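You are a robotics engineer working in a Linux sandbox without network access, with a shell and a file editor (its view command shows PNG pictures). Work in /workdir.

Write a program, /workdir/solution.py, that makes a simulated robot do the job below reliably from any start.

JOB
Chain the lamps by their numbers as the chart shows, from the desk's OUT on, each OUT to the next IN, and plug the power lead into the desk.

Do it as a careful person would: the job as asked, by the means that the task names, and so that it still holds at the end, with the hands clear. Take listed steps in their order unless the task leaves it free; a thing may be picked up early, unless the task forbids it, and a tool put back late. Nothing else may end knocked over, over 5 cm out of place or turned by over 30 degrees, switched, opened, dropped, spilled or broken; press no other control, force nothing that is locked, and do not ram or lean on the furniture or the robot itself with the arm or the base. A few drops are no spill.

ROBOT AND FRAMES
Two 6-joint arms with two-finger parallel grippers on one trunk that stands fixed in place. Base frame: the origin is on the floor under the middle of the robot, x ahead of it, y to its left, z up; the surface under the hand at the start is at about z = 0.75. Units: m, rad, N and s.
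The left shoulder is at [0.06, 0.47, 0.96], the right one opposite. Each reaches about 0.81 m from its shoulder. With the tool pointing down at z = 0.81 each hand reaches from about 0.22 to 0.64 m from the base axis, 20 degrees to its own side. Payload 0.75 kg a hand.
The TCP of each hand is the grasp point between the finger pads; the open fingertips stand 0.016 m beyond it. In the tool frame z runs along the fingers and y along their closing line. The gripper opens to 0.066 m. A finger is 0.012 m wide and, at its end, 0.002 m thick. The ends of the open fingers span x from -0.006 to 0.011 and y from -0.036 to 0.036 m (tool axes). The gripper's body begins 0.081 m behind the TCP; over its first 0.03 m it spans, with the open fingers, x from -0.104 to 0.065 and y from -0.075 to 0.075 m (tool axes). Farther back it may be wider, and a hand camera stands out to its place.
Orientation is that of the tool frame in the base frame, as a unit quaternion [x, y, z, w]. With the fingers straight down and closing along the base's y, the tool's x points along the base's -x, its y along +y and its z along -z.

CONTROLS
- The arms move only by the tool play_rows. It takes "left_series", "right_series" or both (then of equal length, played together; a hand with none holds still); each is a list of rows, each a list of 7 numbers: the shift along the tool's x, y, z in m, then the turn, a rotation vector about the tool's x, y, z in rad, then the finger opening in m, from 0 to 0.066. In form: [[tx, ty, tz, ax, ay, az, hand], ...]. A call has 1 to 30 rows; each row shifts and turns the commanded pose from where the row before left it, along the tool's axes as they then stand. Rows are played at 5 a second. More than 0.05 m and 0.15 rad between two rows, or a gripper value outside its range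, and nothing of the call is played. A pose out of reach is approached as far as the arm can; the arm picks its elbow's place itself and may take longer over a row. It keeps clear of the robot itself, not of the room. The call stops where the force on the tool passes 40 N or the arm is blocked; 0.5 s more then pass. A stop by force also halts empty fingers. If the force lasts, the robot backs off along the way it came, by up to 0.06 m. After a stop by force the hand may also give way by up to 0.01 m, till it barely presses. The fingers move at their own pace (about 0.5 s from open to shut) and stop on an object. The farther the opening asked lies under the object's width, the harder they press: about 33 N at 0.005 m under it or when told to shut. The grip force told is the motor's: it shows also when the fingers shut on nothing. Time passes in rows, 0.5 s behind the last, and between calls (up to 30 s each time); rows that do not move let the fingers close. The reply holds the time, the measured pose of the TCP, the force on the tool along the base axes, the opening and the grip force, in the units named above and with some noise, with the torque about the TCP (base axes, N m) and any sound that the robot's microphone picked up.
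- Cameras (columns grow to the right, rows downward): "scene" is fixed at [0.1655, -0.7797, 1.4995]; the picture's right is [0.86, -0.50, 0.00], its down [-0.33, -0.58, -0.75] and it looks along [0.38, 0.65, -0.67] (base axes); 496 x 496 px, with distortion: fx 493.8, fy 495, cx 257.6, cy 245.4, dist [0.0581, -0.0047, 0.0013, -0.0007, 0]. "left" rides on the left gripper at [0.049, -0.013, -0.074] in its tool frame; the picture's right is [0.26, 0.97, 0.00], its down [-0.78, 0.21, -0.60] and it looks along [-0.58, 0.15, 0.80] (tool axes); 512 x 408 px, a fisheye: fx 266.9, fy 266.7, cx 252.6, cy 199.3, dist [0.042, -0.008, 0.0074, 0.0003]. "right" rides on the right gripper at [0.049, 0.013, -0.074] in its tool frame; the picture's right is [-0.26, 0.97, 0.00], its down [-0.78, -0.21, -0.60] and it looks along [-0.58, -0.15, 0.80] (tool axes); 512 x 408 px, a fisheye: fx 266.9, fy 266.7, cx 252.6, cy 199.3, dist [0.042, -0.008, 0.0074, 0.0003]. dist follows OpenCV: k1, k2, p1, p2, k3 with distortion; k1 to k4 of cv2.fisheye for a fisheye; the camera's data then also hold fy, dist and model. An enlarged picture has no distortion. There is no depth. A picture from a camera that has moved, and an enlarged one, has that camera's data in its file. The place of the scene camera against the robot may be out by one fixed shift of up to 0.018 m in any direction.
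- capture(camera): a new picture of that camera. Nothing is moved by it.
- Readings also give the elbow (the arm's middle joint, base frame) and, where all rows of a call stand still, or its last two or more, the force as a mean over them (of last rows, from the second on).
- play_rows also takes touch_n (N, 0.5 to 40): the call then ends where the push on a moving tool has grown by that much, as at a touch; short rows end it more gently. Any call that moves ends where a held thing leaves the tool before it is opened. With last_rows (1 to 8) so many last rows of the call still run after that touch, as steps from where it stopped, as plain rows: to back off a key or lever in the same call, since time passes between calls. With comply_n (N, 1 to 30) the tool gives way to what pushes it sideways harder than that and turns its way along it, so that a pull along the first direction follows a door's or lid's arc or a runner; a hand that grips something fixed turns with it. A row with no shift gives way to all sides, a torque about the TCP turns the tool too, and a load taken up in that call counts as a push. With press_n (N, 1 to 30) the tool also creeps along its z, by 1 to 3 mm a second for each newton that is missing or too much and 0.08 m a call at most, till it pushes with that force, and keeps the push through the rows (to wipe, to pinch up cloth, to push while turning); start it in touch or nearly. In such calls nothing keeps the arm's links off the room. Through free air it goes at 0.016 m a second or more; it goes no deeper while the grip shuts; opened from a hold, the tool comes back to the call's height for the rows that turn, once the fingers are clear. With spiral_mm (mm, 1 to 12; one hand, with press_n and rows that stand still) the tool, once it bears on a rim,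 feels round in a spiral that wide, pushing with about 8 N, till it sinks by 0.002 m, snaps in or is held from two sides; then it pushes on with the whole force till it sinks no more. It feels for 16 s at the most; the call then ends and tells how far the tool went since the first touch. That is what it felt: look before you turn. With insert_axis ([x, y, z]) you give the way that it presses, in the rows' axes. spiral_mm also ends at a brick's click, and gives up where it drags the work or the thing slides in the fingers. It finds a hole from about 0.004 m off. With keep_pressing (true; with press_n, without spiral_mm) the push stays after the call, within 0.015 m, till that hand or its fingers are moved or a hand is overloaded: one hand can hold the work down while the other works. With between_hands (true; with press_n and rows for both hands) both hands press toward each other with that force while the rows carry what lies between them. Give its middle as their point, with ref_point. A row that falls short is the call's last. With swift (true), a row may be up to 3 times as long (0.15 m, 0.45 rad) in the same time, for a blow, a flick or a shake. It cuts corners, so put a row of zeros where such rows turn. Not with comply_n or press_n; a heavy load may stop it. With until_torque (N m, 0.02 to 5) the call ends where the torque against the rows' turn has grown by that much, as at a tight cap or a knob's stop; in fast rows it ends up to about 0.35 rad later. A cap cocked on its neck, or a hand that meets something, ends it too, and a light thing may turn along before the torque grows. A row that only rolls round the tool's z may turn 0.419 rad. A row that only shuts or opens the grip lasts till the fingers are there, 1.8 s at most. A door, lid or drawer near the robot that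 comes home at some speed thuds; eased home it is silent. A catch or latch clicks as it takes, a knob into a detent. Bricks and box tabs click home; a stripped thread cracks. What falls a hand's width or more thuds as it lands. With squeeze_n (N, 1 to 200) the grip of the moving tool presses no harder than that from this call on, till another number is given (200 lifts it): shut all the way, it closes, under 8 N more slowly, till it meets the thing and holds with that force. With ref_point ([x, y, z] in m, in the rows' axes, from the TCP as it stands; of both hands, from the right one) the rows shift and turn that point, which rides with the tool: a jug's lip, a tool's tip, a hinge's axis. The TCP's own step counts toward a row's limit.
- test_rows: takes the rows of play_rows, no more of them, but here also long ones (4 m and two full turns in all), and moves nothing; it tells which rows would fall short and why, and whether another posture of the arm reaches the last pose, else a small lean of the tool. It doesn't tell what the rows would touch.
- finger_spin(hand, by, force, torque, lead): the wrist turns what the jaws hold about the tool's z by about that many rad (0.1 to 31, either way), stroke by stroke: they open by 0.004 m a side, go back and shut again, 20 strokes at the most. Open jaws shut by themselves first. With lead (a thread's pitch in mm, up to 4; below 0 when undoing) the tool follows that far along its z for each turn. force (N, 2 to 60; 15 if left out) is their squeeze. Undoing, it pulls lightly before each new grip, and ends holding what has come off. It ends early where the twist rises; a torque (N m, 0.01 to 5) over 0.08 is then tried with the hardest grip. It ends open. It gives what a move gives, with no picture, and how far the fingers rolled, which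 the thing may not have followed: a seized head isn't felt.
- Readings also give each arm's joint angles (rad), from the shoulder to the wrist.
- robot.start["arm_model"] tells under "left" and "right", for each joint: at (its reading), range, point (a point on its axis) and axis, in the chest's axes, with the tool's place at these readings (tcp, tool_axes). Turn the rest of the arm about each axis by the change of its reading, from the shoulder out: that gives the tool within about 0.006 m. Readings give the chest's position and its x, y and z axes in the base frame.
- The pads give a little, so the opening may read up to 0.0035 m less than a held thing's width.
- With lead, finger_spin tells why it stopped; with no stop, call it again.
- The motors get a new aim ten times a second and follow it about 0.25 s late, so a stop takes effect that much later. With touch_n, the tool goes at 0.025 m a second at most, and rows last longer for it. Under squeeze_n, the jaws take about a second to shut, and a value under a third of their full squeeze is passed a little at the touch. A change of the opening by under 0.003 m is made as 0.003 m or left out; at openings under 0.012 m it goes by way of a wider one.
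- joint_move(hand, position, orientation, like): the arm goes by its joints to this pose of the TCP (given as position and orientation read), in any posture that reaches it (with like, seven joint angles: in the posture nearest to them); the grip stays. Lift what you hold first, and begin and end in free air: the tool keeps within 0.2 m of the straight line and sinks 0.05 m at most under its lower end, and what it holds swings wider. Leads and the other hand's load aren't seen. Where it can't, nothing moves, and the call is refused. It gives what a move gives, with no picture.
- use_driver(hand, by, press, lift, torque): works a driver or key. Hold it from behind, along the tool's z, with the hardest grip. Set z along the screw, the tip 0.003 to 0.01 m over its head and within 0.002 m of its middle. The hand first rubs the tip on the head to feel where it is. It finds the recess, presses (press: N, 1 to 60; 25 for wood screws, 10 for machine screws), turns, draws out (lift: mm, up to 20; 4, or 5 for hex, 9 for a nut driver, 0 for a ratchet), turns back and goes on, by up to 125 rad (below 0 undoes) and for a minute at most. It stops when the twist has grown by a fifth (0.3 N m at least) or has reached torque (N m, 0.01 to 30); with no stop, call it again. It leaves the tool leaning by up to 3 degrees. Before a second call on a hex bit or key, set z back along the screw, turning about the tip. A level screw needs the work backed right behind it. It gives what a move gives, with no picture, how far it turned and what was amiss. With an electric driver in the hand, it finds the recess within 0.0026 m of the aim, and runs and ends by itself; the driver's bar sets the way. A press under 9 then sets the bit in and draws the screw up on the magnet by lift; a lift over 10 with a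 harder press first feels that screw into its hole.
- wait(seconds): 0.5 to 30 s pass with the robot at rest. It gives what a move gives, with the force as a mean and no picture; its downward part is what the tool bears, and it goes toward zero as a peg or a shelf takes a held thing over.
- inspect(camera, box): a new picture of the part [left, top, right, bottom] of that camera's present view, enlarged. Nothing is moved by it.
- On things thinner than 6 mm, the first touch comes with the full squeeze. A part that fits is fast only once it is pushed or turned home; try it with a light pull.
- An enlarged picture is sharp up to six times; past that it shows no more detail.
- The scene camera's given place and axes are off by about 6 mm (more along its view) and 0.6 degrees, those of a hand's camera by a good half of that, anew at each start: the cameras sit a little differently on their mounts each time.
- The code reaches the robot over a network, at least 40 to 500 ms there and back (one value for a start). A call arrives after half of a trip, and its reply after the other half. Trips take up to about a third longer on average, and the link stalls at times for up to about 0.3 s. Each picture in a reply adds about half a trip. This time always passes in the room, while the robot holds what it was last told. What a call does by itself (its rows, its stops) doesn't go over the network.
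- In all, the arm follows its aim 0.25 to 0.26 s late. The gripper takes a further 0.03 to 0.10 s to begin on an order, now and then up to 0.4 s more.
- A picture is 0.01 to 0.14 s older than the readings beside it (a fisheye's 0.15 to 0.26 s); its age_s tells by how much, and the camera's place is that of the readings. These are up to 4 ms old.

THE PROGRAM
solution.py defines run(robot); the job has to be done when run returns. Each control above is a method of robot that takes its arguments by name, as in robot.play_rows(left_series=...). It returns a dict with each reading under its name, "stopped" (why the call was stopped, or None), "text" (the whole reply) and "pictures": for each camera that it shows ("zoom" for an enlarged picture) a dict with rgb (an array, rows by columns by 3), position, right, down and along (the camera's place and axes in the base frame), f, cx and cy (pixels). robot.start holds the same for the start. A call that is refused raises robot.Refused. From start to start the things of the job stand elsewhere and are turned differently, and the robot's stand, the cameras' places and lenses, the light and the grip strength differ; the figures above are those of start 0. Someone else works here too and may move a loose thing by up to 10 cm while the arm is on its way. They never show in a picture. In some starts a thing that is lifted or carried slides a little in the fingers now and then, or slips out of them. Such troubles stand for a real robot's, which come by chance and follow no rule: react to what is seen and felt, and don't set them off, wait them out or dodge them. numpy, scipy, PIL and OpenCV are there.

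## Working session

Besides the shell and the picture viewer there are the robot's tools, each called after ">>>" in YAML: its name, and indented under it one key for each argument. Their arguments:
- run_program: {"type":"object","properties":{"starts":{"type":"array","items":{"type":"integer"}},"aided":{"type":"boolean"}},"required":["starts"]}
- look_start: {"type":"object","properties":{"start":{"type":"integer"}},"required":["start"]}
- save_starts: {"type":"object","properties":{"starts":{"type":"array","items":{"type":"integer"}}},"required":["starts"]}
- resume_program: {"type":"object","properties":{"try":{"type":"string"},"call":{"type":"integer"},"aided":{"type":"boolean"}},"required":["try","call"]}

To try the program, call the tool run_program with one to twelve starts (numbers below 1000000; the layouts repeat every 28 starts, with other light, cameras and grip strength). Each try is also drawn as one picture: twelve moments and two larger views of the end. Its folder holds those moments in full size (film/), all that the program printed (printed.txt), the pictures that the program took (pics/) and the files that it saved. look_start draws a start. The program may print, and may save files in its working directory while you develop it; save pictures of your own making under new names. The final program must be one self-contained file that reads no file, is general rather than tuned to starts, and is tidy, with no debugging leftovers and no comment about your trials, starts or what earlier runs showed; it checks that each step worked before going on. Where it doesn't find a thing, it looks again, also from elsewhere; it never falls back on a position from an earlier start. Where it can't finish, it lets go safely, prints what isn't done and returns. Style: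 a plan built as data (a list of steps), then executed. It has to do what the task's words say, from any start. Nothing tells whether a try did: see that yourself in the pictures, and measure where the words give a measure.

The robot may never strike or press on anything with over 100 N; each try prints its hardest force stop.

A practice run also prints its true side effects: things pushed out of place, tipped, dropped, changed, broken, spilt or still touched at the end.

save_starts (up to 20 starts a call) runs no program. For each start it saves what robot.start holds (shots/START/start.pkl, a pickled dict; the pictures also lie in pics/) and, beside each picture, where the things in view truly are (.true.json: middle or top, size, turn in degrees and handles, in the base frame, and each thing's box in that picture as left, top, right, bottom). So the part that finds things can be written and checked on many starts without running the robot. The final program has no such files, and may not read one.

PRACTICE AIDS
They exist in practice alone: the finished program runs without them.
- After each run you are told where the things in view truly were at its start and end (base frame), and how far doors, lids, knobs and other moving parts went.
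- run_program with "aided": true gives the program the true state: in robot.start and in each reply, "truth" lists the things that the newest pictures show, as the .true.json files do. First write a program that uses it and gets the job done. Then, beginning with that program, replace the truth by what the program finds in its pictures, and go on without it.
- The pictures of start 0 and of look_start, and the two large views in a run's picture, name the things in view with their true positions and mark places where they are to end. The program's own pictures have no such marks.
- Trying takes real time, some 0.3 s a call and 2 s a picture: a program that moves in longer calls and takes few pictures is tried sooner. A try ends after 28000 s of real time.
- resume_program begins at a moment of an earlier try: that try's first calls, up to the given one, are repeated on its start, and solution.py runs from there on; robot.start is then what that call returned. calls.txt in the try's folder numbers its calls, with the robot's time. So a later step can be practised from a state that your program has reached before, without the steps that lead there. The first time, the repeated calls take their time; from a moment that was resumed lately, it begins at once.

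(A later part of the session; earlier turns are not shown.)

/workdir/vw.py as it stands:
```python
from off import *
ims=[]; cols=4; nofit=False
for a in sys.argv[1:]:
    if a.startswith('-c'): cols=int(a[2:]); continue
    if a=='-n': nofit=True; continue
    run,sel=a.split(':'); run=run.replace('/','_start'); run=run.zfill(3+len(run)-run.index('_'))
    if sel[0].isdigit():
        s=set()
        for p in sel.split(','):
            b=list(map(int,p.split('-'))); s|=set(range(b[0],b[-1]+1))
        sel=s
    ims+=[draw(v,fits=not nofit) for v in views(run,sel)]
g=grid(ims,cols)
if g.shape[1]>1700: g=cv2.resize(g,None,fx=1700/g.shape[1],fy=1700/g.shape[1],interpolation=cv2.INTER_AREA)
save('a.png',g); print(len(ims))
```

View /workdir/start0/pics/000_scene.png

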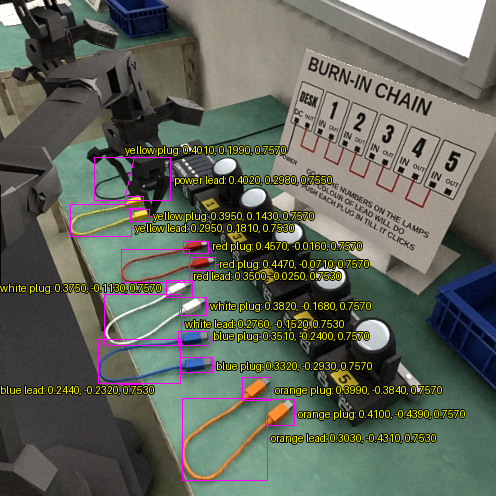

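>>> run_program:
  starts: [15,16,24,25,26,27,0,1,2,3,4,6]

```text
start 15: the program ran to its end; ended at 533 s after 481 calls; force stops 0; side effects: none; picture: runs/022_start15/film.png
truly, at the start (base frame, m): yellow lead middle [0.279, 0.227, 0.753]; yellow plug middle [0.386, 0.233, 0.757], turned -102.0 degrees; yellow plug middle [0.374, 0.178, 0.757], turned -102.0 degrees; red lead middle [0.24, 0.001, 0.753]; red plug middle [0.32, 0.072, 0.757], turned -64.0 degrees; red plug middle [0.345, 0.022, 0.757], turned -64.0 degrees; white lead middle [0.247, -0.108, 0.753]; white plug middle [0.354, -0.098, 0.757], turned -99.0 degrees; white plug middle [0.345, -0.153, 0.757], turned -99.0 degrees; blue lead middle [0.275, -0.26, 0.753]; blue plug middle [0.377, -0.226, 0.757], turned -87.0 degrees; blue plug middle [0.38, -0.282, 0.757], turned -87.0 degrees; orange lead middle [0.287, -0.421, 0.753]; orange plug middle [0.379, -0.367, 0.757], turned -75.0 degrees; orange plug middle [0.394, -0.421, 0.757], turned -75.0 degrees; power lead middle [0.339, 0.36, 0.755]
truly, at the end (base frame, m): yellow lead middle [0.344, 0.174, 0.762]; yellow plug middle [0.446, 0.218, 0.774], turned -90.0 degrees; yellow plug middle [0.446, 0.128, 0.774], turned -90.0 degrees; red lead middle [0.356, -0.027, 0.762]; red plug middle [0.446, 0.072, 0.774], turned -89.0 degrees; red plug middle [0.446, -0.128, 0.774], turned -92.0 degrees; white lead middle [0.353, -0.092, 0.763]; white plug middle [0.446, -0.001, 0.774], turned -89.0 degrees; white plug middle [0.446, -0.184, 0.774], turned -92.0 degrees; blue lead middle [0.355, -0.155, 0.764]; blue plug middle [0.446, -0.057, 0.774], turned -90.0 degrees; blue plug middle [0.446, -0.256, 0.774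], turned -91.0 degrees; orange lead middle [0.343, -0.345, 0.763]; orange plug middle [0.446, -0.312, 0.774], turned -91.0 degrees; orange plug middle [0.445, -0.383, 0.774], turned -92.0 degrees; power lead middle [0.366, 0.336, 0.759]

start 16: the program ran to its end; ended at 534 s after 522 calls; force stops 0; side effects: none; picture: runs/022_start16/film.png
truly, at the start (base frame, m): yellow lead middle [0.302, 0.261, 0.753]; yellow plug middle [0.407, 0.283, 0.757], turned -94.0 degrees; yellow plug middle [0.403, 0.227, 0.757], turned -94.0 degrees; red lead middle [0.362, 0.089, 0.753]; red plug middle [0.465, 0.118, 0.757], turned -90.0 degrees; red plug middle [0.466, 0.062, 0.757], turned -90.0 degrees; white lead middle [0.321, -0.11, 0.754]; white plug middle [0.393, -0.031, 0.757], turned -56.0 degrees; white plug middle [0.421, -0.072, 0.757], turned -55.0 degrees; blue lead middle [0.286, -0.16, 0.754]; blue plug middle [0.392, -0.149, 0.758], turned -101.0 degrees; blue plug middle [0.385, -0.206, 0.757], turned -99.0 degrees; orange lead middle [0.292, -0.376, 0.753]; orange plug middle [0.371, -0.303, 0.757], turned -63.0 degrees; orange plug middle [0.397, -0.353, 0.757], turned -63.0 degrees; power lead middle [0.386, 0.409, 0.755]
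truly, at the end (base frame, m): yellow lead middle [0.393, 0.22, 0.762]; yellow plug middle [0.496, 0.259, 0.774], turned -90.0 degrees; yellow plug middle [0.496, 0.178, 0.774], turned -90.0 degrees; red lead middle [0.405, 0.025, 0.762]; red plug middle [0.496, 0.122, 0.774], turned -89.0 degrees; red plug middle [0.496, -0.075, 0.774], turned -93.0 degrees; white lead middle [0.402, -0.042, 0.764]; white plug middle [0.496, 0.05, 0.774], turned -89.0 degrees; white plug middle [0.496, -0.132, 0.774], turned -91.0 degrees; blue lead middle [0.406, -0.104, 0.763]; blue plug middle [0.496, -0.206, 0.774], turned -92.0 degrees; orange lead middle [0.393, -0.296, 0.763]; orange plug middle [0.495, -0.262, 0.774], turned -90.0 degrees; orange plug middle [0.496, -0.333, 0.774], turned -90.0 degrees; power lead middle [0.416, 0.38, 0.759]; black plug middle [0.494, 0.329, 0.774], turned -90.0 degrees

start 24: the program ran to its end; ended at 593 s after 598 calls; force stops 1, the hardest at 46 N; side effects: none; picture: runs/022_start24/film.png
truly, at the start (base frame, m): yellow lead middle [0.355, 0.23, 0.753]; yellow plug middle [0.462, 0.231, 0.757], turned -104.0 degrees; yellow plug middle [0.448, 0.177, 0.757], turned -104.0 degrees; red lead middle [0.246, 0.072, 0.753]; red plug middle [0.334, 0.134, 0.757], turned -70.0 degrees; red plug middle [0.353, 0.081, 0.757], turned -70.0 degrees; white lead middle [0.3, -0.077, 0.753]; white plug middle [0.368, 0.005, 0.757], turned -55.0 degrees; white plug middle [0.401, -0.041, 0.757], turned -55.0 degrees; blue lead middle [0.327, -0.198, 0.753]; blue plug middle [0.433, -0.177, 0.757], turned -94.0 degrees; blue plug middle [0.429, -0.233, 0.757], turned -94.0 degrees; orange lead middle [0.263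, -0.365, 0.753]; orange plug middle [0.337, -0.288, 0.757], turned -59.0 degrees; orange plug middle [0.366, -0.335, 0.757], turned -59.0 degrees; power lead middle [0.397, 0.397, 0.755]
truly, at the end (base frame, m): yellow lead middle [0.394, 0.218, 0.762]; yellow plug middle [0.496, 0.255, 0.774], turned -90.0 degrees; yellow plug middle [0.496, 0.178, 0.774], turned -90.0 degrees; red lead middle [0.405, 0.022, 0.762]; red plug middle [0.496, 0.122, 0.774], turned -88.0 degrees; red plug middle [0.496, -0.078, 0.774], turned -91.0 degrees; white lead middle [0.402, -0.044, 0.763]; white plug middle [0.496, 0.049, 0.774], turned -88.0 degrees; white plug middle [0.496, -0.134, 0.774], turned -91.0 degrees; blue lead middle [0.405, -0.106, 0.765]; blue plug middle [0.496, -0.007, 0.774], turned -89.0 degrees; blue plug middle [0.496, -0.207, 0.774], turned -90.0 degrees; orange lead middle [0.394, -0.298, 0.762]; orange plug middle [0.496, -0.263, 0.774], turned -90.0 degrees; orange plug middle [0.496, -0.334, 0.774], turned -90.0 degrees; power lead middle [0.416, 0.385, 0.759]
lamp 4's OUT: the right arm didn't arrive (stopped in row 1 (right hand): the force on the tool passed its limit at 46 N (the readings are from after the stop); the commanded pose is now the measured one)

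start 25: the program ran to its end; ended at 578 s after 504 calls; force stops 1, the hardest at 40 N; side effects: none; picture: runs/022_start25/film.png
truly, at the start (base frame, m): yellow lead middle [0.331, 0.048, 0.753]; yellow plug middle [0.438, 0.057, 0.757], turned -100.0 degrees; yellow plug middle [0.428, 0.002, 0.757], turned -100.0 degrees; red lead middle [0.317, -0.103, 0.753]; red plug middle [0.414, -0.058, 0.757], turned -80.0 degrees; red plug middle [0.424, -0.113, 0.757], turned -80.0 degrees; white lead middle [0.317, -0.275, 0.755]; white plug middle [0.388, -0.196, 0.758], turned -58.0 degrees; white plug middle [0.42, -0.244, 0.758], turned -57.0 degrees; blue lead middle [0.324, -0.268, 0.755]; blue plug middle [0.426, -0.303, 0.758], turned -123.0 degrees; blue plug middle [0.396, -0.348, 0.758], turned -125.0 degrees; orange lead middle [0.3, -0.442, 0.753]; orange plug middle [0.407, -0.447, 0.757], turned -108.0 degrees; orange plug middle [0.39, -0.5, 0.757], turned -108.0 degrees; power lead middle [0.397, 0.247, 0.755]
truly, at the end (base frame, m): yellow lead middle [0.394, 0.068, 0.762]; yellow plug middle [0.496, 0.105, 0.774], turned -90.0 degrees; yellow plug middle [0.496, 0.028, 0.774], turned -90.0 degrees; red lead middle [0.464, -0.113, 0.784]; red plug middle [0.496, -0.029, 0.774], turned -90.0 degrees; red plug middle [0.496, -0.227, 0.774], turned -93.0 degrees; white lead middle [0.403, -0.193, 0.762]; white plug middle [0.496, -0.101, 0.774], turned -89.0 degrees; white plug middle [0.496, -0.284, 0.774], turned -91.0 degrees; blue lead middle [0.405, -0.255, 0.764]; blue plug middle [0.497, -0.156, 0.774], turned -90.0 degrees; blue plug middle [0.496, -0.356, 0.774], turned -91.0 degrees; orange lead middle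 [0.394, -0.447, 0.761]; orange plug middle [0.496, -0.412, 0.774], turned -90.0 degrees; orange plug middle [0.496, -0.484, 0.774], turned -90.0 degrees; power lead middle [0.416, 0.235, 0.759]

start 26: the program ran to its end; ended at 538 s after 515 calls; force stops 0; side effects: none; picture: runs/022_start26/film.png
truly, at the start (base frame, m): yellow lead middle [0.344, 0.07, 0.753]; yellow plug middle [0.445, 0.107, 0.757], turned -85.0 degrees; yellow plug middle [0.45, 0.051, 0.757], turned -85.0 degrees; red lead middle [0.327, -0.069, 0.753]; red plug middle [0.412, -0.003, 0.757], turned -67.0 degrees; red plug middle [0.434, -0.054, 0.757], turned -67.0 degrees; white lead middle [0.374, -0.194, 0.753]; white plug middle [0.456, -0.126, 0.757], turned -65.0 degrees; white plug middle [0.479, -0.177, 0.757], turned -65.0 degrees; blue lead middle [0.319, -0.328, 0.753]; blue plug middle [0.399, -0.256, 0.757], turned -63.0 degrees; blue plug middle [0.424, -0.306, 0.757], turned -63.0 degrees; orange lead middle [0.324, -0.452, 0.753]; orange plug middle [0.429, -0.429, 0.757], turned -93.0 degrees; orange plug middle [0.426, -0.485, 0.757], turned -93.0 degrees; power lead middle [0.451, 0.249, 0.755]
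truly, at the end (base frame, m): yellow lead middle [0.444, 0.069, 0.762]; yellow plug middle [0.546, 0.112, 0.774], turned -90.0 degrees; yellow plug middle [0.546, 0.028, 0.774], turned -90.0 degrees; red lead middle [0.455, -0.127, 0.764]; red plug middle [0.546, -0.029, 0.774], turned -89.0 degrees; red plug middle [0.546, -0.228, 0.774], turned -91.0 degrees; white lead middle [0.453, -0.194, 0.762]; white plug middle [0.546, -0.101, 0.774], turned -89.0 degrees; white plug middle [0.546, -0.284, 0.774], turned -91.0 degrees; blue lead middle [0.455, -0.255, 0.765]; blue plug middle [0.546, -0.157, 0.774], turned -89.0 degrees; blue plug middle [0.546, -0.356, 0.774], turned -91.0 degrees; orange lead middle [0.444, -0.452, 0.763]; orange plug middle [0.546, -0.413, 0.774], turned -88.0 degrees; orange plug middle [0.546, -0.489, 0.774], turned -91.0 degrees; power lead middle [0.466, 0.234, 0.759]

start 27: the program ran to its end; ended at 543 s after 471 calls; force stops 0; side effects: none; picture: runs/022_start27/film.png
truly, at the start (base frame, m): yellow lead middle [0.317, 0.199, 0.753]; yellow plug middle [0.424, 0.194, 0.757], turned -108.0 degrees; yellow plug middle [0.407, 0.141, 0.757], turned -108.0 degrees; red lead middle [0.312, 0.018, 0.753]; red plug middle [0.417, 0.037, 0.757], turned -95.0 degrees; red plug middle [0.413, -0.018, 0.757], turned -95.0 degrees; white lead middle [0.243, -0.146, 0.752]; white plug middle [0.308, -0.062, 0.757], turned -53.0 degrees; white plug middle [0.342, -0.106, 0.757], turned -53.0 degrees; blue lead middle [0.3, -0.251, 0.753]; blue plug middle [0.381, -0.181, 0.757], turned -64.0 degrees; blue plug middle [0.406, -0.231, 0.757], turned -64.0 degrees; orange lead middle [0.306, -0.403,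 0.753]; orange plug middle [0.392, -0.339, 0.757], turned -68.0 degrees; orange plug middle [0.412, -0.391, 0.757], turned -68.0 degrees; power lead middle [0.396, 0.335, 0.755]
truly, at the end (base frame, m): yellow lead middle [0.394, 0.168, 0.762]; yellow plug middle [0.496, 0.206, 0.774], turned -90.0 degrees; yellow plug middle [0.496, 0.128, 0.774], turned -90.0 degrees; red lead middle [0.406, -0.028, 0.762]; red plug middle [0.496, 0.072, 0.774], turned -89.0 degrees; red plug middle [0.496, -0.129, 0.774], turned -91.0 degrees; white lead middle [0.403, -0.095, 0.762]; white plug middle [0.496, -0.001, 0.774], turned -89.0 degrees; white plug middle [0.496, -0.185, 0.774], turned -91.0 degrees; blue lead middle [0.405, -0.156, 0.764]; blue plug middle [0.496, -0.057, 0.774], turned -89.0 degrees; blue plug middle [0.496, -0.256, 0.774], turned -90.0 degrees; orange lead middle [0.394, -0.35, 0.763]; orange plug middle [0.496, -0.312, 0.774], turned -90.0 degrees; orange plug middle [0.496, -0.385, 0.774], turned -88.0 degrees; power lead middle [0.416, 0.336, 0.759]

start 0: the program ran to its end; ended at 599 s after 493 calls; force stops 0; side effects: none; picture: runs/022_start0/film.png
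truly, at the start (base frame, m): yellow lead middle [0.295, 0.181, 0.753]; yellow plug middle [0.401, 0.199, 0.757], turned -96.0 degrees; yellow plug middle [0.395, 0.143, 0.757], turned -96.0 degrees; red lead middle [0.35, -0.025, 0.753]; red plug middle [0.457, -0.016, 0.757], turned -101.0 degrees; red plug middle [0.447, -0.071, 0.757], turned -101.0 degrees; white lead middle [0.276, -0.152, 0.753]; white plug middle [0.375, -0.113, 0.757], turned -83.0 degrees; white plug middle [0.382, -0.168, 0.757], turned -83.0 degrees; blue lead middle [0.244, -0.232, 0.753]; blue plug middle [0.351, -0.24, 0.757], turned -110.0 degrees; blue plug middle [0.332, -0.293, 0.757], turned -110.0 degrees; orange lead middle [0.303, -0.431, 0.753]; orange plug middle [0.399, -0.384, 0.757], turned -79.0 degrees; orange plug middle [0.41, -0.439, 0.757], turned -79.0 degrees; power lead middle [0.402, 0.298, 0.755]
truly, at the end (base frame, m): yellow lead middle [0.394, 0.118, 0.762]; yellow plug middle [0.496, 0.155, 0.774], turned -90.0 degrees; yellow plug middle [0.496, 0.078, 0.774], turned -90.0 degrees; red lead middle [0.406, -0.077, 0.762]; red plug middle [0.496, 0.022, 0.774], turned -89.0 degrees; red plug middle [0.496, -0.178, 0.774], turned -91.0 degrees; white lead middle [0.403, -0.142, 0.763]; white plug middle [0.496, -0.05, 0.774], turned -90.0 degrees; white plug middle [0.496, -0.234, 0.774], turned -91.0 degrees; blue lead middle [0.405, -0.205, 0.765]; blue plug middle [0.496, -0.106, 0.774], turned -90.0 degrees; blue plug middle [0.496, -0.306, 0.774], turned -91.0 degrees; orange lead middle [0.394, -0.396, 0.761]; orange plug middle [0.496, -0.362, 0.773], turned -90.0 degrees; orange plug middle [0.496, -0.433, 0.774], turned -90.0 degrees; power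 lead middle [0.416, 0.281, 0.759]

start 1: the program ran to its end; ended at 696 s after 581 calls; force stops 0; side effects: none; picture: runs/022_start1/film.png
truly, at the start (base frame, m): yellow lead middle [0.329, 0.146, 0.753]; yellow plug middle [0.418, 0.205, 0.757], turned -72.0 degrees; yellow plug middle [0.436, 0.152, 0.757], turned -71.0 degrees; red lead middle [0.402, 0.016, 0.753]; red plug middle [0.509, 0.03, 0.757], turned -98.0 degrees; red plug middle [0.501, -0.026, 0.757], turned -98.0 degrees; white lead middle [0.351, -0.142, 0.753]; white plug middle [0.443, -0.088, 0.757], turned -74.0 degrees; white plug middle [0.458, -0.142, 0.757], turned -74.0 degrees; blue lead middle [0.352, -0.242, 0.753]; blue plug middle [0.451, -0.198, 0.757], turned -81.0 degrees; blue plug middle [0.459, -0.253, 0.757], turned -81.0 degrees; orange lead middle [0.32, -0.362, 0.753]; orange plug middle [0.427, -0.349, 0.757], turned -98.0 degrees; orange plug middle [0.418, -0.405, 0.757], turned -98.0 degrees; power lead middle [0.447, 0.294, 0.755]
truly, at the end (base frame, m): yellow lead middle [0.444, 0.122, 0.762]; yellow plug middle [0.546, 0.163, 0.774], turned -90.0 degrees; yellow plug middle [0.546, 0.078, 0.774], turned -90.0 degrees; red lead middle [0.454, -0.079, 0.764]; red plug middle [0.546, 0.021, 0.774], turned -87.0 degrees; red plug middle [0.546, -0.177, 0.774], turned -93.0 degrees; white lead middle [0.452, -0.142, 0.763]; white plug middle [0.546, -0.051, 0.774], turned -89.0 degrees; white plug middle [0.546, -0.233, 0.774], turned -93.0 degrees; blue lead middle [0.454, -0.203, 0.763]; blue plug middle [0.546, -0.107, 0.774], turned -89.0 degrees; blue plug middle [0.546, -0.305, 0.774], turned -93.0 degrees; orange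 lead middle [0.444, -0.398, 0.762]; orange plug middle [0.546, -0.362, 0.774], turned -90.0 degrees; orange plug middle [0.546, -0.434, 0.774], turned -89.0 degrees; power lead middle [0.466, 0.292, 0.759]
lamp 3's IN: the white plug isn't seen in the fingers

start 2: the program ran to its end; ended at 721 s after 725 calls; force stops 4, the hardest at 40 N; side effects: none; picture: runs/022_start2/film.png
truly, at the start (base frame, m): yellow lead middle [0.369, 0.207, 0.753]; yellow plug middle [0.476, 0.195, 0.757], turned -112.0 degrees; yellow plug middle [0.455, 0.143, 0.757], turned -112.0 degrees; red lead middle [0.394, 0.069, 0.753]; red plug middle [0.501, 0.057, 0.757], turned -112.0 degrees; red plug middle [0.48, 0.005, 0.757], turned -112.0 degrees; white lead middle [0.342, -0.108, 0.753]; white plug middle [0.417, -0.031, 0.757], turned -59.0 degrees; white plug middle [0.446, -0.079, 0.757], turned -59.0 degrees; blue lead middle [0.32, -0.21, 0.753]; blue plug middle [0.421, -0.172, 0.757], turned -85.0 degrees; blue plug middle [0.426, -0.228, 0.757], turned -85.0 degrees; orange lead middle [0.368, -0.36, 0.753]; orange plug middle [0.466, -0.317, 0.757], turned -81.0 degrees; orange plug middle [0.475, -0.372, 0.757], turned -81.0 degrees; power lead middle [0.445, 0.348, 0.755]
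truly, at the end (base frame, m): yellow lead middle [0.444, 0.173, 0.762]; yellow plug middle [0.546, 0.211, 0.774], turned -90.0 degrees; yellow plug middle [0.545, 0.129, 0.774], turned -93.0 degrees; red lead middle [0.455, -0.027, 0.764]; red plug middle [0.546, 0.072, 0.774], turned -89.0 degrees; red plug middle [0.546, -0.128, 0.774], turned -91.0 degrees; white lead middle [0.453, -0.094, 0.762]; white plug middle [0.546, -0.001, 0.774], turned -89.0 degrees; white plug middle [0.547, -0.184, 0.774], turned -90.0 degrees; blue lead middle [0.455, -0.155, 0.765]; blue plug middle [0.546, -0.057, 0.774], turned -89.0 degrees; blue plug middle [0.546, -0.256, 0.774], turned -92.0 degrees; orange lead middle [0.444, -0.347, 0.762]; orange plug middle [0.547, -0.313, 0.774], turned -90.0 degrees; orange plug middle [0.546, -0.384, 0.774], turned -90.0 degrees; power lead middle [0.466, 0.338, 0.759]
lamp 1's OUT: the socket isn't seen past the plug
lamp 3's IN: the left arm didn't arrive (out of reach)
lamp 3's IN: the left arm didn't arrive (out of reach)
lamp 4's IN: the right arm didn't arrive (stopped in row 1 (right hand): the force on the tool passed its limit at 40 N (the readings are from after the stop); the commanded pose is now the measured one)

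start 3: the program ran to its end; ended at 546 s after 541 calls; force stops 0; side effects: none; picture: runs/022_start3/film.png
truly, at the start (base frame, m): yellow lead middle [0.398, 0.016, 0.753]; yellow plug middle [0.495, 0.06, 0.757], turned -81.0 degrees; yellow plug middle [0.504, 0.005, 0.757], turned -81.0 degrees; red lead middle [0.34, -0.162, 0.753]; red plug middle [0.427, -0.099, 0.757], turned -69.0 degrees; red plug middle [0.447, -0.151, 0.757], turned -69.0 degrees; white lead middle [0.272, -0.244, 0.752]; white plug middle [0.355, -0.175, 0.758], turned -65.0 degrees; white plug middle [0.378, -0.227, 0.757], turned -65.0 degrees; blue lead middle [0.377, -0.303, 0.753]; blue plug middle [0.484, -0.315, 0.757], turned -111.0 degrees; blue plug middle [0.463, -0.367, 0.757], turned -111.0 degrees; orange lead middle [0.36, -0.511, 0.753]; orange plug middle [0.467, -0.508, 0.757], turned -104.0 degrees; orange plug middle [0.453, -0.562, 0.757], turned -104.0 degrees; power lead middle [0.436, 0.209, 0.755]
truly, at the end (base frame, m): yellow lead middle [0.444, 0.021, 0.762]; yellow plug middle [0.546, 0.062, 0.774], turned -90.0 degrees; yellow plug middle [0.546, -0.023, 0.774], turned -90.0 degrees; red lead middle [0.455, -0.177, 0.762]; red plug middle [0.546, -0.079, 0.774], turned -89.0 degrees; red plug middle [0.546, -0.278, 0.774], turned -92.0 degrees; white lead middle [0.451, -0.241, 0.764]; white plug middle [0.546, -0.151, 0.774], turned -89.0 degrees; white plug middle [0.545, -0.333, 0.774], turned -94.0 degrees; blue lead middle [0.455, -0.305, 0.762]; blue plug middle [0.546, -0.207, 0.774], turned -89.0 degrees; blue plug middle [0.545, -0.406, 0.774], turned -91.0 degrees; orange lead middle [0.444, -0.504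, 0.762]; orange plug middle [0.546, -0.463, 0.774], turned -90.0 degrees; orange plug middle [0.546, -0.547, 0.774], turned -90.0 degrees; power lead middle [0.466, 0.182, 0.759]
lamp 2's OUT: the white plug isn't seen in the fingers
lamp 2's OUT: the right arm didn't arrive (out of reach)

start 4: the program ran to its end; ended at 661 s after 514 calls; force stops 0; side effects: none; picture: runs/022_start4/film.png
truly, at the start (base frame, m): yellow lead middle [0.396, 0.225, 0.753]; yellow plug middle [0.502, 0.236, 0.757], turned -99.0 degrees; yellow plug middle [0.493, 0.18, 0.757], turned -99.0 degrees; red lead middle [0.388, 0.085, 0.753]; red plug middle [0.495, 0.075, 0.757], turned -110.0 degrees; red plug middle [0.475, 0.022, 0.757], turned -110.0 degrees; white lead middle [0.382, -0.078, 0.753]; white plug middle [0.488, -0.093, 0.757], turned -113.0 degrees; white plug middle [0.466, -0.144, 0.757], turned -113.0 degrees; blue lead middle [0.409, -0.214, 0.753]; blue plug middle [0.515, -0.195, 0.757], turned -94.0 degrees; blue plug middle [0.51, -0.25, 0.757], turned -94.0 degrees; orange lead middle [0.353, -0.299, 0.753]; orange plug middle [0.458, -0.321, 0.757], turned -117.0 degrees; orange plug middle [0.433, -0.371, 0.757], turned -117.0 degrees; power lead middle [0.452, 0.352, 0.755]
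truly, at the end (base frame, m): yellow lead middle [0.444, 0.168, 0.762]; yellow plug middle [0.546, 0.206, 0.774], turned -90.0 degrees; yellow plug middle [0.546, 0.128, 0.774], turned -90.0 degrees; red lead middle [0.456, -0.026, 0.762]; red plug middle [0.546, 0.072, 0.774], turned -89.0 degrees; red plug middle [0.546, -0.127, 0.774], turned -92.0 degrees; white lead middle [0.452, -0.093, 0.763]; white plug middle [0.546, -0.003, 0.774], turned -89.0 degrees; white plug middle [0.546, -0.183, 0.774], turned -93.0 degrees; blue lead middle [0.454, -0.156, 0.765]; blue plug middle [0.546, -0.059, 0.774], turned -90.0 degrees; blue plug middle [0.546, -0.255, 0.774], turned -93.0 degrees; orange lead middle [0.444, -0.347, 0.763]; orange plug middle [0.546, -0.312, 0.774], turned -90.0 degrees; orange plug middle [0.547, -0.383, 0.774], turned -90.0 degrees; power lead middle [0.466, 0.327, 0.759]

start 6: the program ran to its end; ended at 449 s after 391 calls; force stops 1, the hardest at 41 N; side effects: none; picture: runs/022_start6/film.png
truly, at the start (base frame, m): yellow lead middle [0.296, 0.314, 0.753]; yellow plug middle [0.401, 0.29, 0.757], turned -118.0 degrees; yellow plug middle [0.374, 0.241, 0.757], turned -118.0 degrees; red lead middle [0.34, 0.175, 0.753]; red plug middle [0.443, 0.208, 0.757], turned -88.0 degrees; red plug middle [0.445, 0.152, 0.757], turned -88.0 degrees; white lead middle [0.257, -0.022, 0.753]; white plug middle [0.363, -0.012, 0.757], turned -100.0 degrees; white plug middle [0.354, -0.067, 0.757], turned -100.0 degrees; blue lead middle [0.342, -0.196, 0.753]; blue plug middle [0.448, -0.177, 0.757], turned -95.0 degrees; blue plug middle [0.443, -0.233, 0.757], turned -95.0 degrees; orange lead middle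 [0.269, -0.346, 0.753]; orange plug middle [0.334, -0.262, 0.757], turned -53.0 degrees; orange plug middle [0.368, -0.307, 0.757], turned -53.0 degrees; power lead middle [0.4, 0.397, 0.755]
truly, at the end (base frame, m): yellow lead middle [0.393, 0.217, 0.762]; yellow plug middle [0.496, 0.257, 0.774], turned -90.0 degrees; yellow plug middle [0.494, 0.176, 0.774], turned -88.0 degrees; red lead middle [0.383, 0.116, 0.758]; red plug middle [0.496, 0.121, 0.774], turned -91.0 degrees; red plug middle [0.457, 0.15, 0.757], turned -48.0 degrees; white lead middle [0.257, -0.022, 0.753]; white plug middle [0.363, -0.012, 0.757], turned -100.0 degrees; white plug middle [0.354, -0.067, 0.757], turned -100.0 degrees; blue lead middle [0.342, -0.196, 0.753]; blue plug middle [0.448, -0.177, 0.757], turned -95.0 degrees; blue plug middle [0.443, -0.233, 0.757], turned -95.0 degrees; orange lead middle [0.269, -0.346, 0.753]; orange plug middle [0.334, -0.262, 0.757], turned -53.0 degrees; orange plug middle [0.368, -0.307, 0.757], turned -53.0 degrees; power lead middle [0.4, 0.397, 0.755]
lamp 1's OUT: the left arm didn't arrive (stopped in row 1 (left hand): the force on the tool passed its limit at 41 N (the readings are from after the stop); the commanded pose is now the measured one)
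lamp 2's IN: the red plug is out of reach
lamp 2's IN: the red plug is out of reach
lamp 2's IN: the red plug is out of reach
lamp 2's IN: the red plug is out of reach
lamp 2's IN: the red plug is out of reach
lamp 2's IN: the red plug is out of reach
lamp 2's IN: the red plug is out of reach
lamp 2's IN: the red plug is out of reach
lamp 2's IN: the red plug is out of reach
lamp 2's IN: the red plug is out of reach
lamp 2's IN: the red plug is out of reach
lamp 2's IN: the red plug is out of reach
lamp 2's IN: the red plug is out of reach
lamp 2's IN: the red plug is out of reach
Stopped: lamp 2's IN couldn't be plugged. Not plugged: lamp 2's IN, lamp 2's OUT, lamp 3's IN, lamp 3's OUT, lamp 4's IN, lamp 4's OUT, lamp 5's IN, the desk's power socket.
```

```bash
cd /workdir && cp -r src src_022 && cat tr.sh && sed -n 1,200p runs/022_start6/trace.txt | cut -c1-200 | grep -v "^.\{10\}    over" | head -150
```

```text
for r in "$@"; do echo "== $r"; cut -c1-170 runs/$r/trace.txt | grep -v "lamps \|over \|press\|  see \|slide\|   out \| plan \|fingers True\| False  \| True  \|gaps\|snap\|  spot\|[0-9] HOME.* clicked" | sed 's/ seat.*|.*\( [A-Z]\{4,\}.*\)$/\1/; s/ seat .*//; s/ 757.6 |.* \([-0-9.]*\)$/ h\1/; s/  */ /g'; done
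   4     6 fingers True    2.0    0.5   -4.0 |   0.0  -0.0  -0.3
   8     9 lamps 3 3 [458.8  30.7 882.2]
  10    10 lamps 2 3 [471.5 143.  887.8]
  12    12 lamps 1 3 [460.  251.4 890.8]
  14    14 lamps 0 3 [463.3 360.  893.5]
  17    18 fingers True    0.8   -0.6   -2.5 |   0.0   0.0   0.3
  19    20 lamps 0 3 [429.1 -31.4 889.3]
  21    21 lamps 1 3 [ 429.9 -146.9  886.8]
  23    23 lamps 2 4 [ 423.8 -252.   889. ]
  25    24 lamps 2 5 [ 425.2 -357.3  890.6]
  27    26 lamps 0 5 [ 423.7 -470.7  889.1]
  27    26 False  499.3  147.6  750.0 |   0.0   0.0   0.8 [1.12 0.7  0.63 0.34 0.51] [ 30.29 100.29]
  27    26 False  501.0   18.5  750.0 |   0.0   0.0   0.5 [0.62 0.85 1.06 0.56 0.82] [26.57 98.07]
  27    26 False  503.1 -109.1  750.0 |   0.0   0.0   1.0 [0.36 0.59 0.46 0.23 0.3 ] [16.67 58.38]
  27    26 True  497.3  291.9  750.0 |   0.0   0.0  -1.1 [0. 0. 0. 0. 0.] [0. 0.]
  27    26 False  505.2 -236.4  750.0 |   0.0   0.0   0.8 [0.32 0.3  0.39 0.65 0.3 ] [14.77 54.88]
  27    26 False  506.7 -364.1  750.0 |   0.0   0.0   0.7 [0.15 0.18 0.27 0.18 0.35] [ 6.54 24.3 ]
  40    40 gaps [(503, 293, -1.5, True), (503, 148, -0.1, True), (503, 19, -0.3, True), (502, -108, 0.1, True), (502, -236, -0.1, True), (502, -363, -0.1, True)]
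  51    53 plan the desk's OUT 258 yel(409,280,-28,0.85)
  51    53 plan lamp 1's IN 176 yel(383,230,-28,0.88)
  51    53 plan lamp 1's OUT 120 red(448,207,4,0.91)
  51    53 plan lamp 2's IN -80 red(455,145,3,0.90)
  51    53 plan lamp 2's OUT -136 whi(362,-68,-9,0.88)
  51    53 plan lamp 3's IN 47 whi(371,-13,-10,0.88)
  51    53 plan lamp 3's OUT -9 blu(451,-183,-5,0.99)
  51    53 plan lamp 4's IN -208 blu(449,-238,-5,1.00)
  51    53 plan lamp 4's OUT -264 ora(339,-260,36,0.96)
  51    53 plan lamp 5's IN -335 ora(372,-304,37,0.97)
  56    58 IN THE WAY the desk's OUT red(449,208,3,0.90) of lamp 1's OUT by 31
  56    58    spot  425.7  107.1  757.6 |   0.0   0.0 -42.9 ease 1.00
  65    67 pick left tilt 18 skew 0 along -17  red(441,203,1,1.00) gap 15.9 seat   -0.5    0.3   -0.1 |   0.1  -0.9   0.1
  71    74 put down  425.7  107.1  757.6 |   0.0   0.0 -42.9
  73    77 IN THE WAY the desk's OUT red(449,162,8,0.94) of lamp 2's IN by 12
  73    77    spot  460.0  151.0  757.6 |   0.0   0.0   3.5 ease 1.00
  82    86 pick left tilt 18 skew 0 along -17  red(444,152,5,0.94) gap 15.9 seat    0.2    0.2   -1.8 |   0.0  -1.4  -0.0
  88    93 put down  460.0  151.0  757.6 |   0.0   0.0   3.5
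  90    95 IN THE WAY the desk's OUT red(458,156,4,0.92) of lamp 2's IN by 6
  90    95    spot  468.9  145.2  757.6 |   0.0   0.0  -0.3 ease 1.00
  99   104 pick left tilt 18 skew 0 along -17  red(442,150,2,0.96) gap 15.9 seat    0.3    0.2   -0.9 |  -0.3  -1.1  -0.2
 105   111 put down  468.9  145.2  757.6 |   0.0   0.0  -0.3
 116   122 pick left tilt 18 skew 22 along -24 SNUG yel(418,289,-5,1.00) gap 15.9 seat    4.8    1.4    1.1 |   0.6  -3.1   2.3
 119   125   see True kin [-29.1  -0.7   0.7] vis [-29.6   5.2   1.3] seat   -0.1   -0.0    0.1 |   0.0   0.1   0.0 q 0.91
 123   128   see True kin [-6.1 -0.2 -0.8] vis [-6.2 -0.5 -0.9] seat    0.0    0.1   -0.0 |   0.8   0.0   0.2 q 0.95
 126   131   press 5 [ 1.1 -0.1 -0.7] F [-8.5  0.8  1.9] lag [8.8 6.7 1.2] 
 127   131   see True kin [ 1.1 -0.1 -0.7] vis [ 1.5 -0.   0.1] seat   -0.6   -0.3    0.7 |  -0.1   0.7  -0.3 q 0.91
 128   132   press 8 [ 3.2  0.3 -0.4] F [-13.6   3.    3.3] lag [12.1  9.3  2.8] 
 129   133   press 10 [5.7 0.4 0.4] F [-15.    1.8   3.5] lag [14.3 12.   3.3] 
 130   134   press 12 [ 7.1 -0.3  0.2] F [-19.2   3.6   2.1] lag [18.  14.8  5.4] 
 131   135   press 14 [ 7.5 -0.3  0.2] F [-22.9   5.2   5.5] lag [21.6 16.5  6.6] 
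 132   136   press 16 [ 8.  -0.1  0.2] F [-27.4   3.7   6.9] lag [24.2 18.7  7.9] 
 133   137   press 19 [8.9 0.  0.2] F [-25.7   3.2   4.8] lag [27.7 22.2 10. ] 
 134   138   press 22 [10.  -0.2  0.2] F [-28.6   3.3   1.8] lag [31.5 26.2 12.1] 
 135   139    !! None snap []
 135   139   press 22 [12.2  0.6  1.1] F [-28.2   2.9   3.3] lag [30.7 25.1 11.3] WIGGLE [0. 0. 4.]
 140   144    out 0.2   -1.6    0.1    2.0 |  -1.5   2.0  -0.0
 140   144 HOME the desk's OUT clicked unit  503.6  286.5  750.0 |   0.0   0.0  -0.6
 151   155 pick left tilt 18 skew 0 along -17  yel(418,186,-35,1.00) gap 15.9 seat    2.2    0.2   -0.6 |  -0.8   0.6  -0.0
 154   159   see True kin [-29.3  -0.3  -0.4] vis [-30.7   3.9  -1. ] seat   -0.3   -0.1    0.2 |  -0.0  -0.0  -0.1 q 0.96
 158   162   see True kin [-4.6 -0.3  0.3] vis [-3.8 -1.5  1. ] seat    0.6    0.1   -0.4 |   0.1  -0.2  -0.2 q 1.00
 160   164   see True kin [-3.7  0.5 -0.1] vis [-2.3  0.6 -0.4] seat    0.1    0.0   -0.1 |   0.1  -0.1  -0.1 q 0.95
 163   167   press 5 [ 1.6 -0.2 -0.4] F [-8.6  1.6  3. ] lag [10.   9.6  1.3] 
 164   167   see True kin [ 1.6 -0.2 -0.4] vis [ 1.6 -0.2  0.3] seat   -0.1   -0.0    0.3 |   0.0  -0.4  -0.1 q 0.97
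 165   168   press 8 [5.3 0.8 0. ] F [-11.9   3.3   0.3] lag [13.8 13.8  3.2] 
 166   169   press 10 [ 6.5  1.1 -0.1] F [-16.8   6.    2.7] lag [20.  18.   4.4] 
 167   170   press 12 [ 7.4  1.  -0.2] F [-18.    5.    5.3] lag [24.1 22.3  5.8] 
 168   171    !! None snap []
 168   171   press 14 [11.5  1.  -0.2] F [-16.    1.7   2.2] lag [24.6 25.9  6.9] 
 173   176    out 0.3   -1.7   -0.0    2.0 |  -0.7   2.0   0.6
 173   176 HOME lamp 1's IN clicked unit  501.4  146.4  750.0 |   0.0   0.0  -1.1
 184   188 pick left tilt 18 skew 0 along -17  red(444,101,-45,1.00) gap 15.9 seat    2.4    0.2    2.2 |  -1.0  -3.1  -0.4
 187   192   see True kin [-31.1  -0.6   0. ] vis [-33.6   1.1   2.7] seat   -1.7    0.3    0.8 |   2.3 -13.0   2.5 q 0.78
 191   196   see True kin [-7.9 -3.8  1.9] vis [-5.8 -5.3  3.5] seat    0.3   -0.1    0.8 |   0.2  -7.2  -0.7 q 0.81
 193   197   see False kin [ -5.5 -11.3  13.4] vis [ -5.8 -11.6  15. ] seat   -0.1   -0.2    0.7 |  -0.5  -2.6  -0.3 q 0.87
 195   198   see False kin [ -1.  -11.6  18.3] vis [  0.1 -11.3  17.4] seat    0.5    0.3   -0.9 |   1.5  -0.5  -0.2 q 0.91
 197   200   see False kin [  0.2 -11.4  17.3] vis [  0.1 -11.4  17.8] seat   -0.2   -0.2    0.5 |  -0.8  -0.4  -0.1 q 0.78
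 200   203   press 5 [  0.3 -11.4  18.9] F [-27.7  10.1  24.7] lag [ 17.5  39.6 -32.2] 
 201   203   see False kin [  0.3 -11.4  18.9] vis [  0.2 -11.3  18.8] seat   -0.2   -0.0    0.2 |  -0.8   0.8   0.3 q 0.92
 202   204   press 8 [  0.3 -10.8  20.5] F [-19.1   1.8  15. ] lag [ 25.4  36.7 -14.6] 
 203   206   press 10 [  0.3 -10.6  20.5] F [-23.3   4.   13. ] lag [ 30.6  42.2 -12. ] 
 204   208   press -3 [-6.1 -9.  20.2] F [ 4.4 -5.1  8.5] lag [-4.   4.3 -5.5] 
 206   210   see True kin [-20.8  -5.   14.3] vis [-17.8  -4.5  15.5] seat   -0.1   -0.1    0.3 |  -0.1  -0.3  -0.2 q 0.84
 210   213   see False kin [-0.8 -7.6 14.6] vis [-0.8 -7.5 14.6] seat    0.0   -0.0    0.0 |  -0.2  -0.1  -0.1 q 0.79
 212   215   see False kin [-0.4 -7.4 13.9] vis [-0.2 -7.3 14. ] seat    0.0   -0.0    0.1 |  -0.1  -0.4  -0.1 q 0.77
 214   216   see False kin [ 0.1 -7.3 13.7] vis [ 0.1 -7.4 14.1] seat   -0.0   -0.0    0.2 |   0.0  -0.6  -0.1 q 0.81
 216   217   see False kin [ 1.2 -6.6 14.1] vis [ 1.3 -6.6 13.7] seat    0.0   -0.0    0.0 |   0.1  -0.1   0.0 q 0.76
 217   219    !! stopped in row 1 (left hand): the force on the tool passed its limit at 41 N (the readings are from after the stop); the commanded pose is now the measured one None []
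 224   230 put down  448.6  101.7  759.3 |   0.0   0.0 -45.1
 226   232 >>> lamp 1's OUT: the left arm didn't arrive (stopped in row 1 (left hand): the force on the tool passed its limit at 41 N (the readings are from after the stop); the commanded pose is now 
 240   246 pick left tilt 18 skew 0 along -17  red(449,111,-40,1.00) gap 15.9 seat    2.1    0.3   -1.5 |   0.4  -5.1   0.3
 243   250   see True kin [-29.2   2.4   1.8] vis [-29.7   3.1   0.9] seat    0.3    0.0   -0.3 |   0.6  -0.3  -0.3 q 0.97
 247   253   see True kin [-6.2 -0.8  0.5] vis [-5.8 -0.7  1.3] seat   -0.0    0.1    0.0 |   0.2   0.0   0.3 q 0.94
 249   254   see True kin [-4.8  0.5  0.8] vis [-4.8 -0.5  0.8] seat   -0.1   -0.1    0.1 |  -0.2   0.1  -0.2 q 0.97
 252   258   press 5 [ 1.4 -0.9  0.3] F [-8.6  3.4  3. ] lag [12.5 10.3 -0.7] 
 253   258   see True kin [ 1.4 -0.9  0.3] vis [ 1.7 -0.2  0.9] seat   -0.8   -0.3    0.7 |  -0.4   0.1  -0.1 q 0.91
 254   259   press 8 [4.6 0.1 0.5] F [-15.8   6.8   0.1] lag [18.5 15.7  1.8] 
 255   260   press 10 [ 6.7 -1.1  0.5] F [-16.8   5.4   0.3] lag [24.3 22.   2.7] 
 256   261   press 12 [ 9.  -1.4  0.5] F [-21.1   7.2   1.5] lag [29.1 26.1  4.1] 
 257   262   press 14 [11.6 -1.1  0.3] F [-21.1   5.5   0.8] lag [33.8 30.6  5.5] 
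 258   263    !! None snap []
 258   263   press 16 [13.2 -0.9  0.3] F [-25.9   6.7   1.6] lag [39.5 35.9  6.9] 
 263   268    out 0.5   -1.4    0.3    1.2 |  -1.8   1.5  -2.3
 263   268 HOME lamp 1's OUT clicked unit  499.8  144.0  750.0 |   0.0   0.0   1.3
 269   278 STAGING red(465,150,44,0.80) for [502.4 -80.1]
 269   278 >>> lamp 2's IN: the red plug is out of reach
 278   291 STAGING red(466,149,44,0.83) for [502.4 -80.1]
 278   291 >>> lamp 2's IN: the red plug is out of reach
 287   304 STAGING red(466,149,44,0.83) for [502.4 -80.1]
 287   304 >>> lamp 2's IN: the red plug is out of reach
 296   317 STAGING red(467,150,42,0.72) for [502.4 -80.1]
 296   317 >>> lamp 2's IN: the red plug is out of reach
 305   330 STAGING red(466,154,45,0.84) for [502.4 -80.1]
 305   330 >>> lamp 2's IN: the red plug is out of reach
 314   343 STAGING red(465,151,44,0.81) for [502.4 -80.1]
 314   343 >>> lamp 2's IN: the red plug is out of reach
 323   355 STAGING red(466,152,44,0.80) for [502.4 -80.1]
 323   355 >>> lamp 2's IN: the red plug is out of reach
 332   368 STAGING red(468,153,44,0.74) for [502.4 -80.1]
 332   368 >>> lamp 2's IN: the red plug is out of reach
 341   381 STAGING red(465,151,44,0.86) for [502.4 -80.1]
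 341   381 >>> lamp 2's IN: the red plug is out of reach
 350   393 STAGING red(467,149,44,0.84) for [502.4 -80.1]
 350   393 >>> lamp 2's IN: the red plug is out of reach
 359   405 STAGING red(465,151,43,0.86) for [502.4 -80.1]
 359   405 >>> lamp 2's IN: the red plug is out of reach
 368   418 STAGING red(466,152,45,0.84) for [502.4 -80.1]
 368   418 >>> lamp 2's IN: the red plug is out of reach
 377   430 STAGING red(466,152,45,0.80) for [502.4 -80.1]
 377   430 >>> lamp 2's IN: the red plug is out of reach
 386   442 STAGING red(466,152,44,0.83) for [502.4 -80.1]
 386   442 >>> lamp 2's IN: the red plug is out of reach
 389   446 >>> Stopped: lamp 2's IN couldn't be plugged. Not plugged: lamp 2's IN, lamp 2's OUT, lamp 3's IN, lamp 3's OUT, lamp 4's IN, lamp 4's OUT, lamp 5's IN, the desk's power socket.
```

View /workdir/runs/022_start6/film.png

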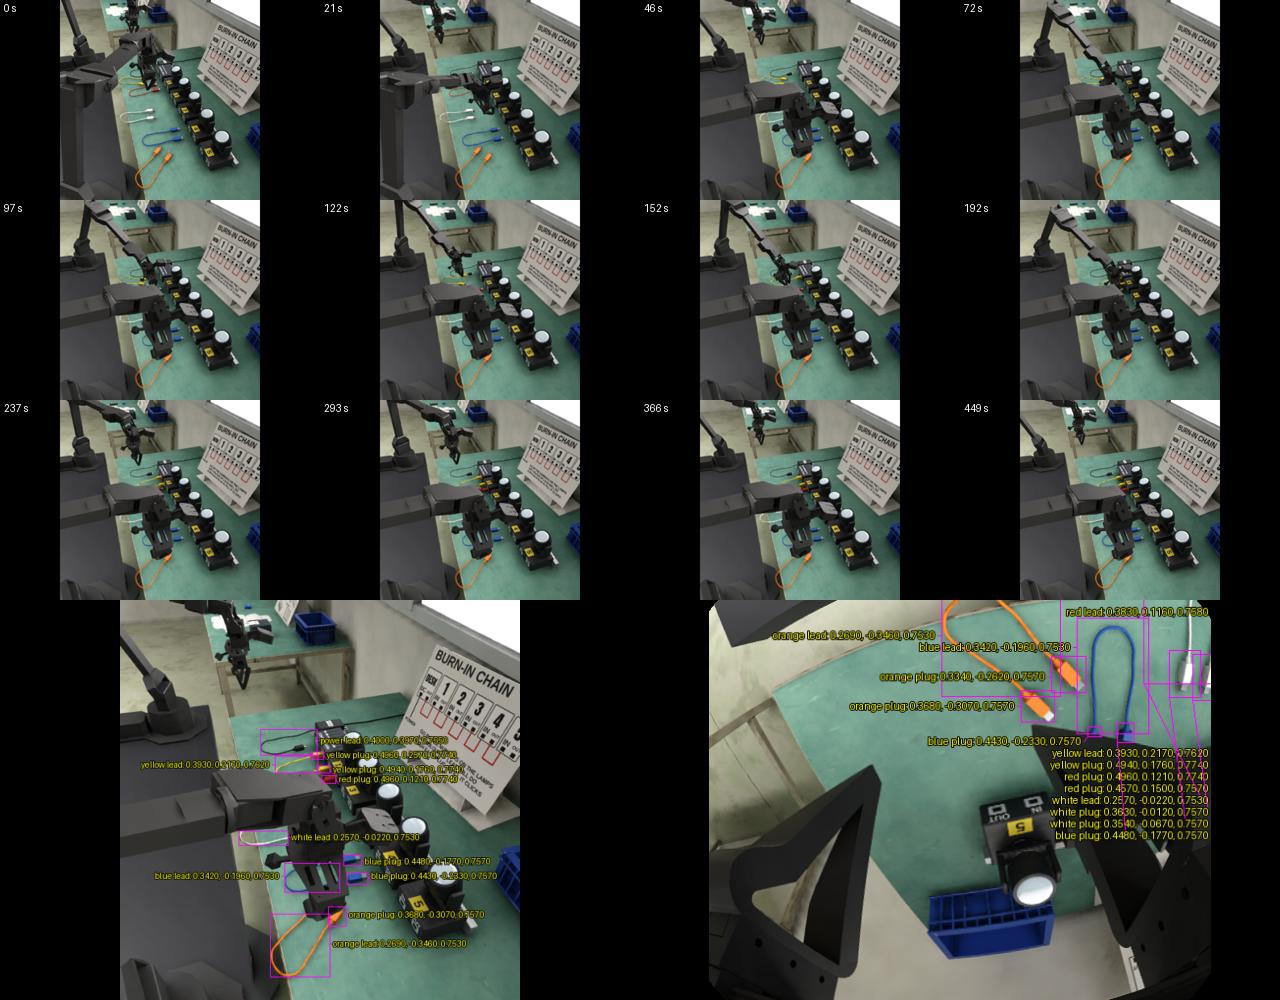

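```bash
cd /workdir && python3 vw.py 22/6:54-270 -c6 -n
```

```text
57
```

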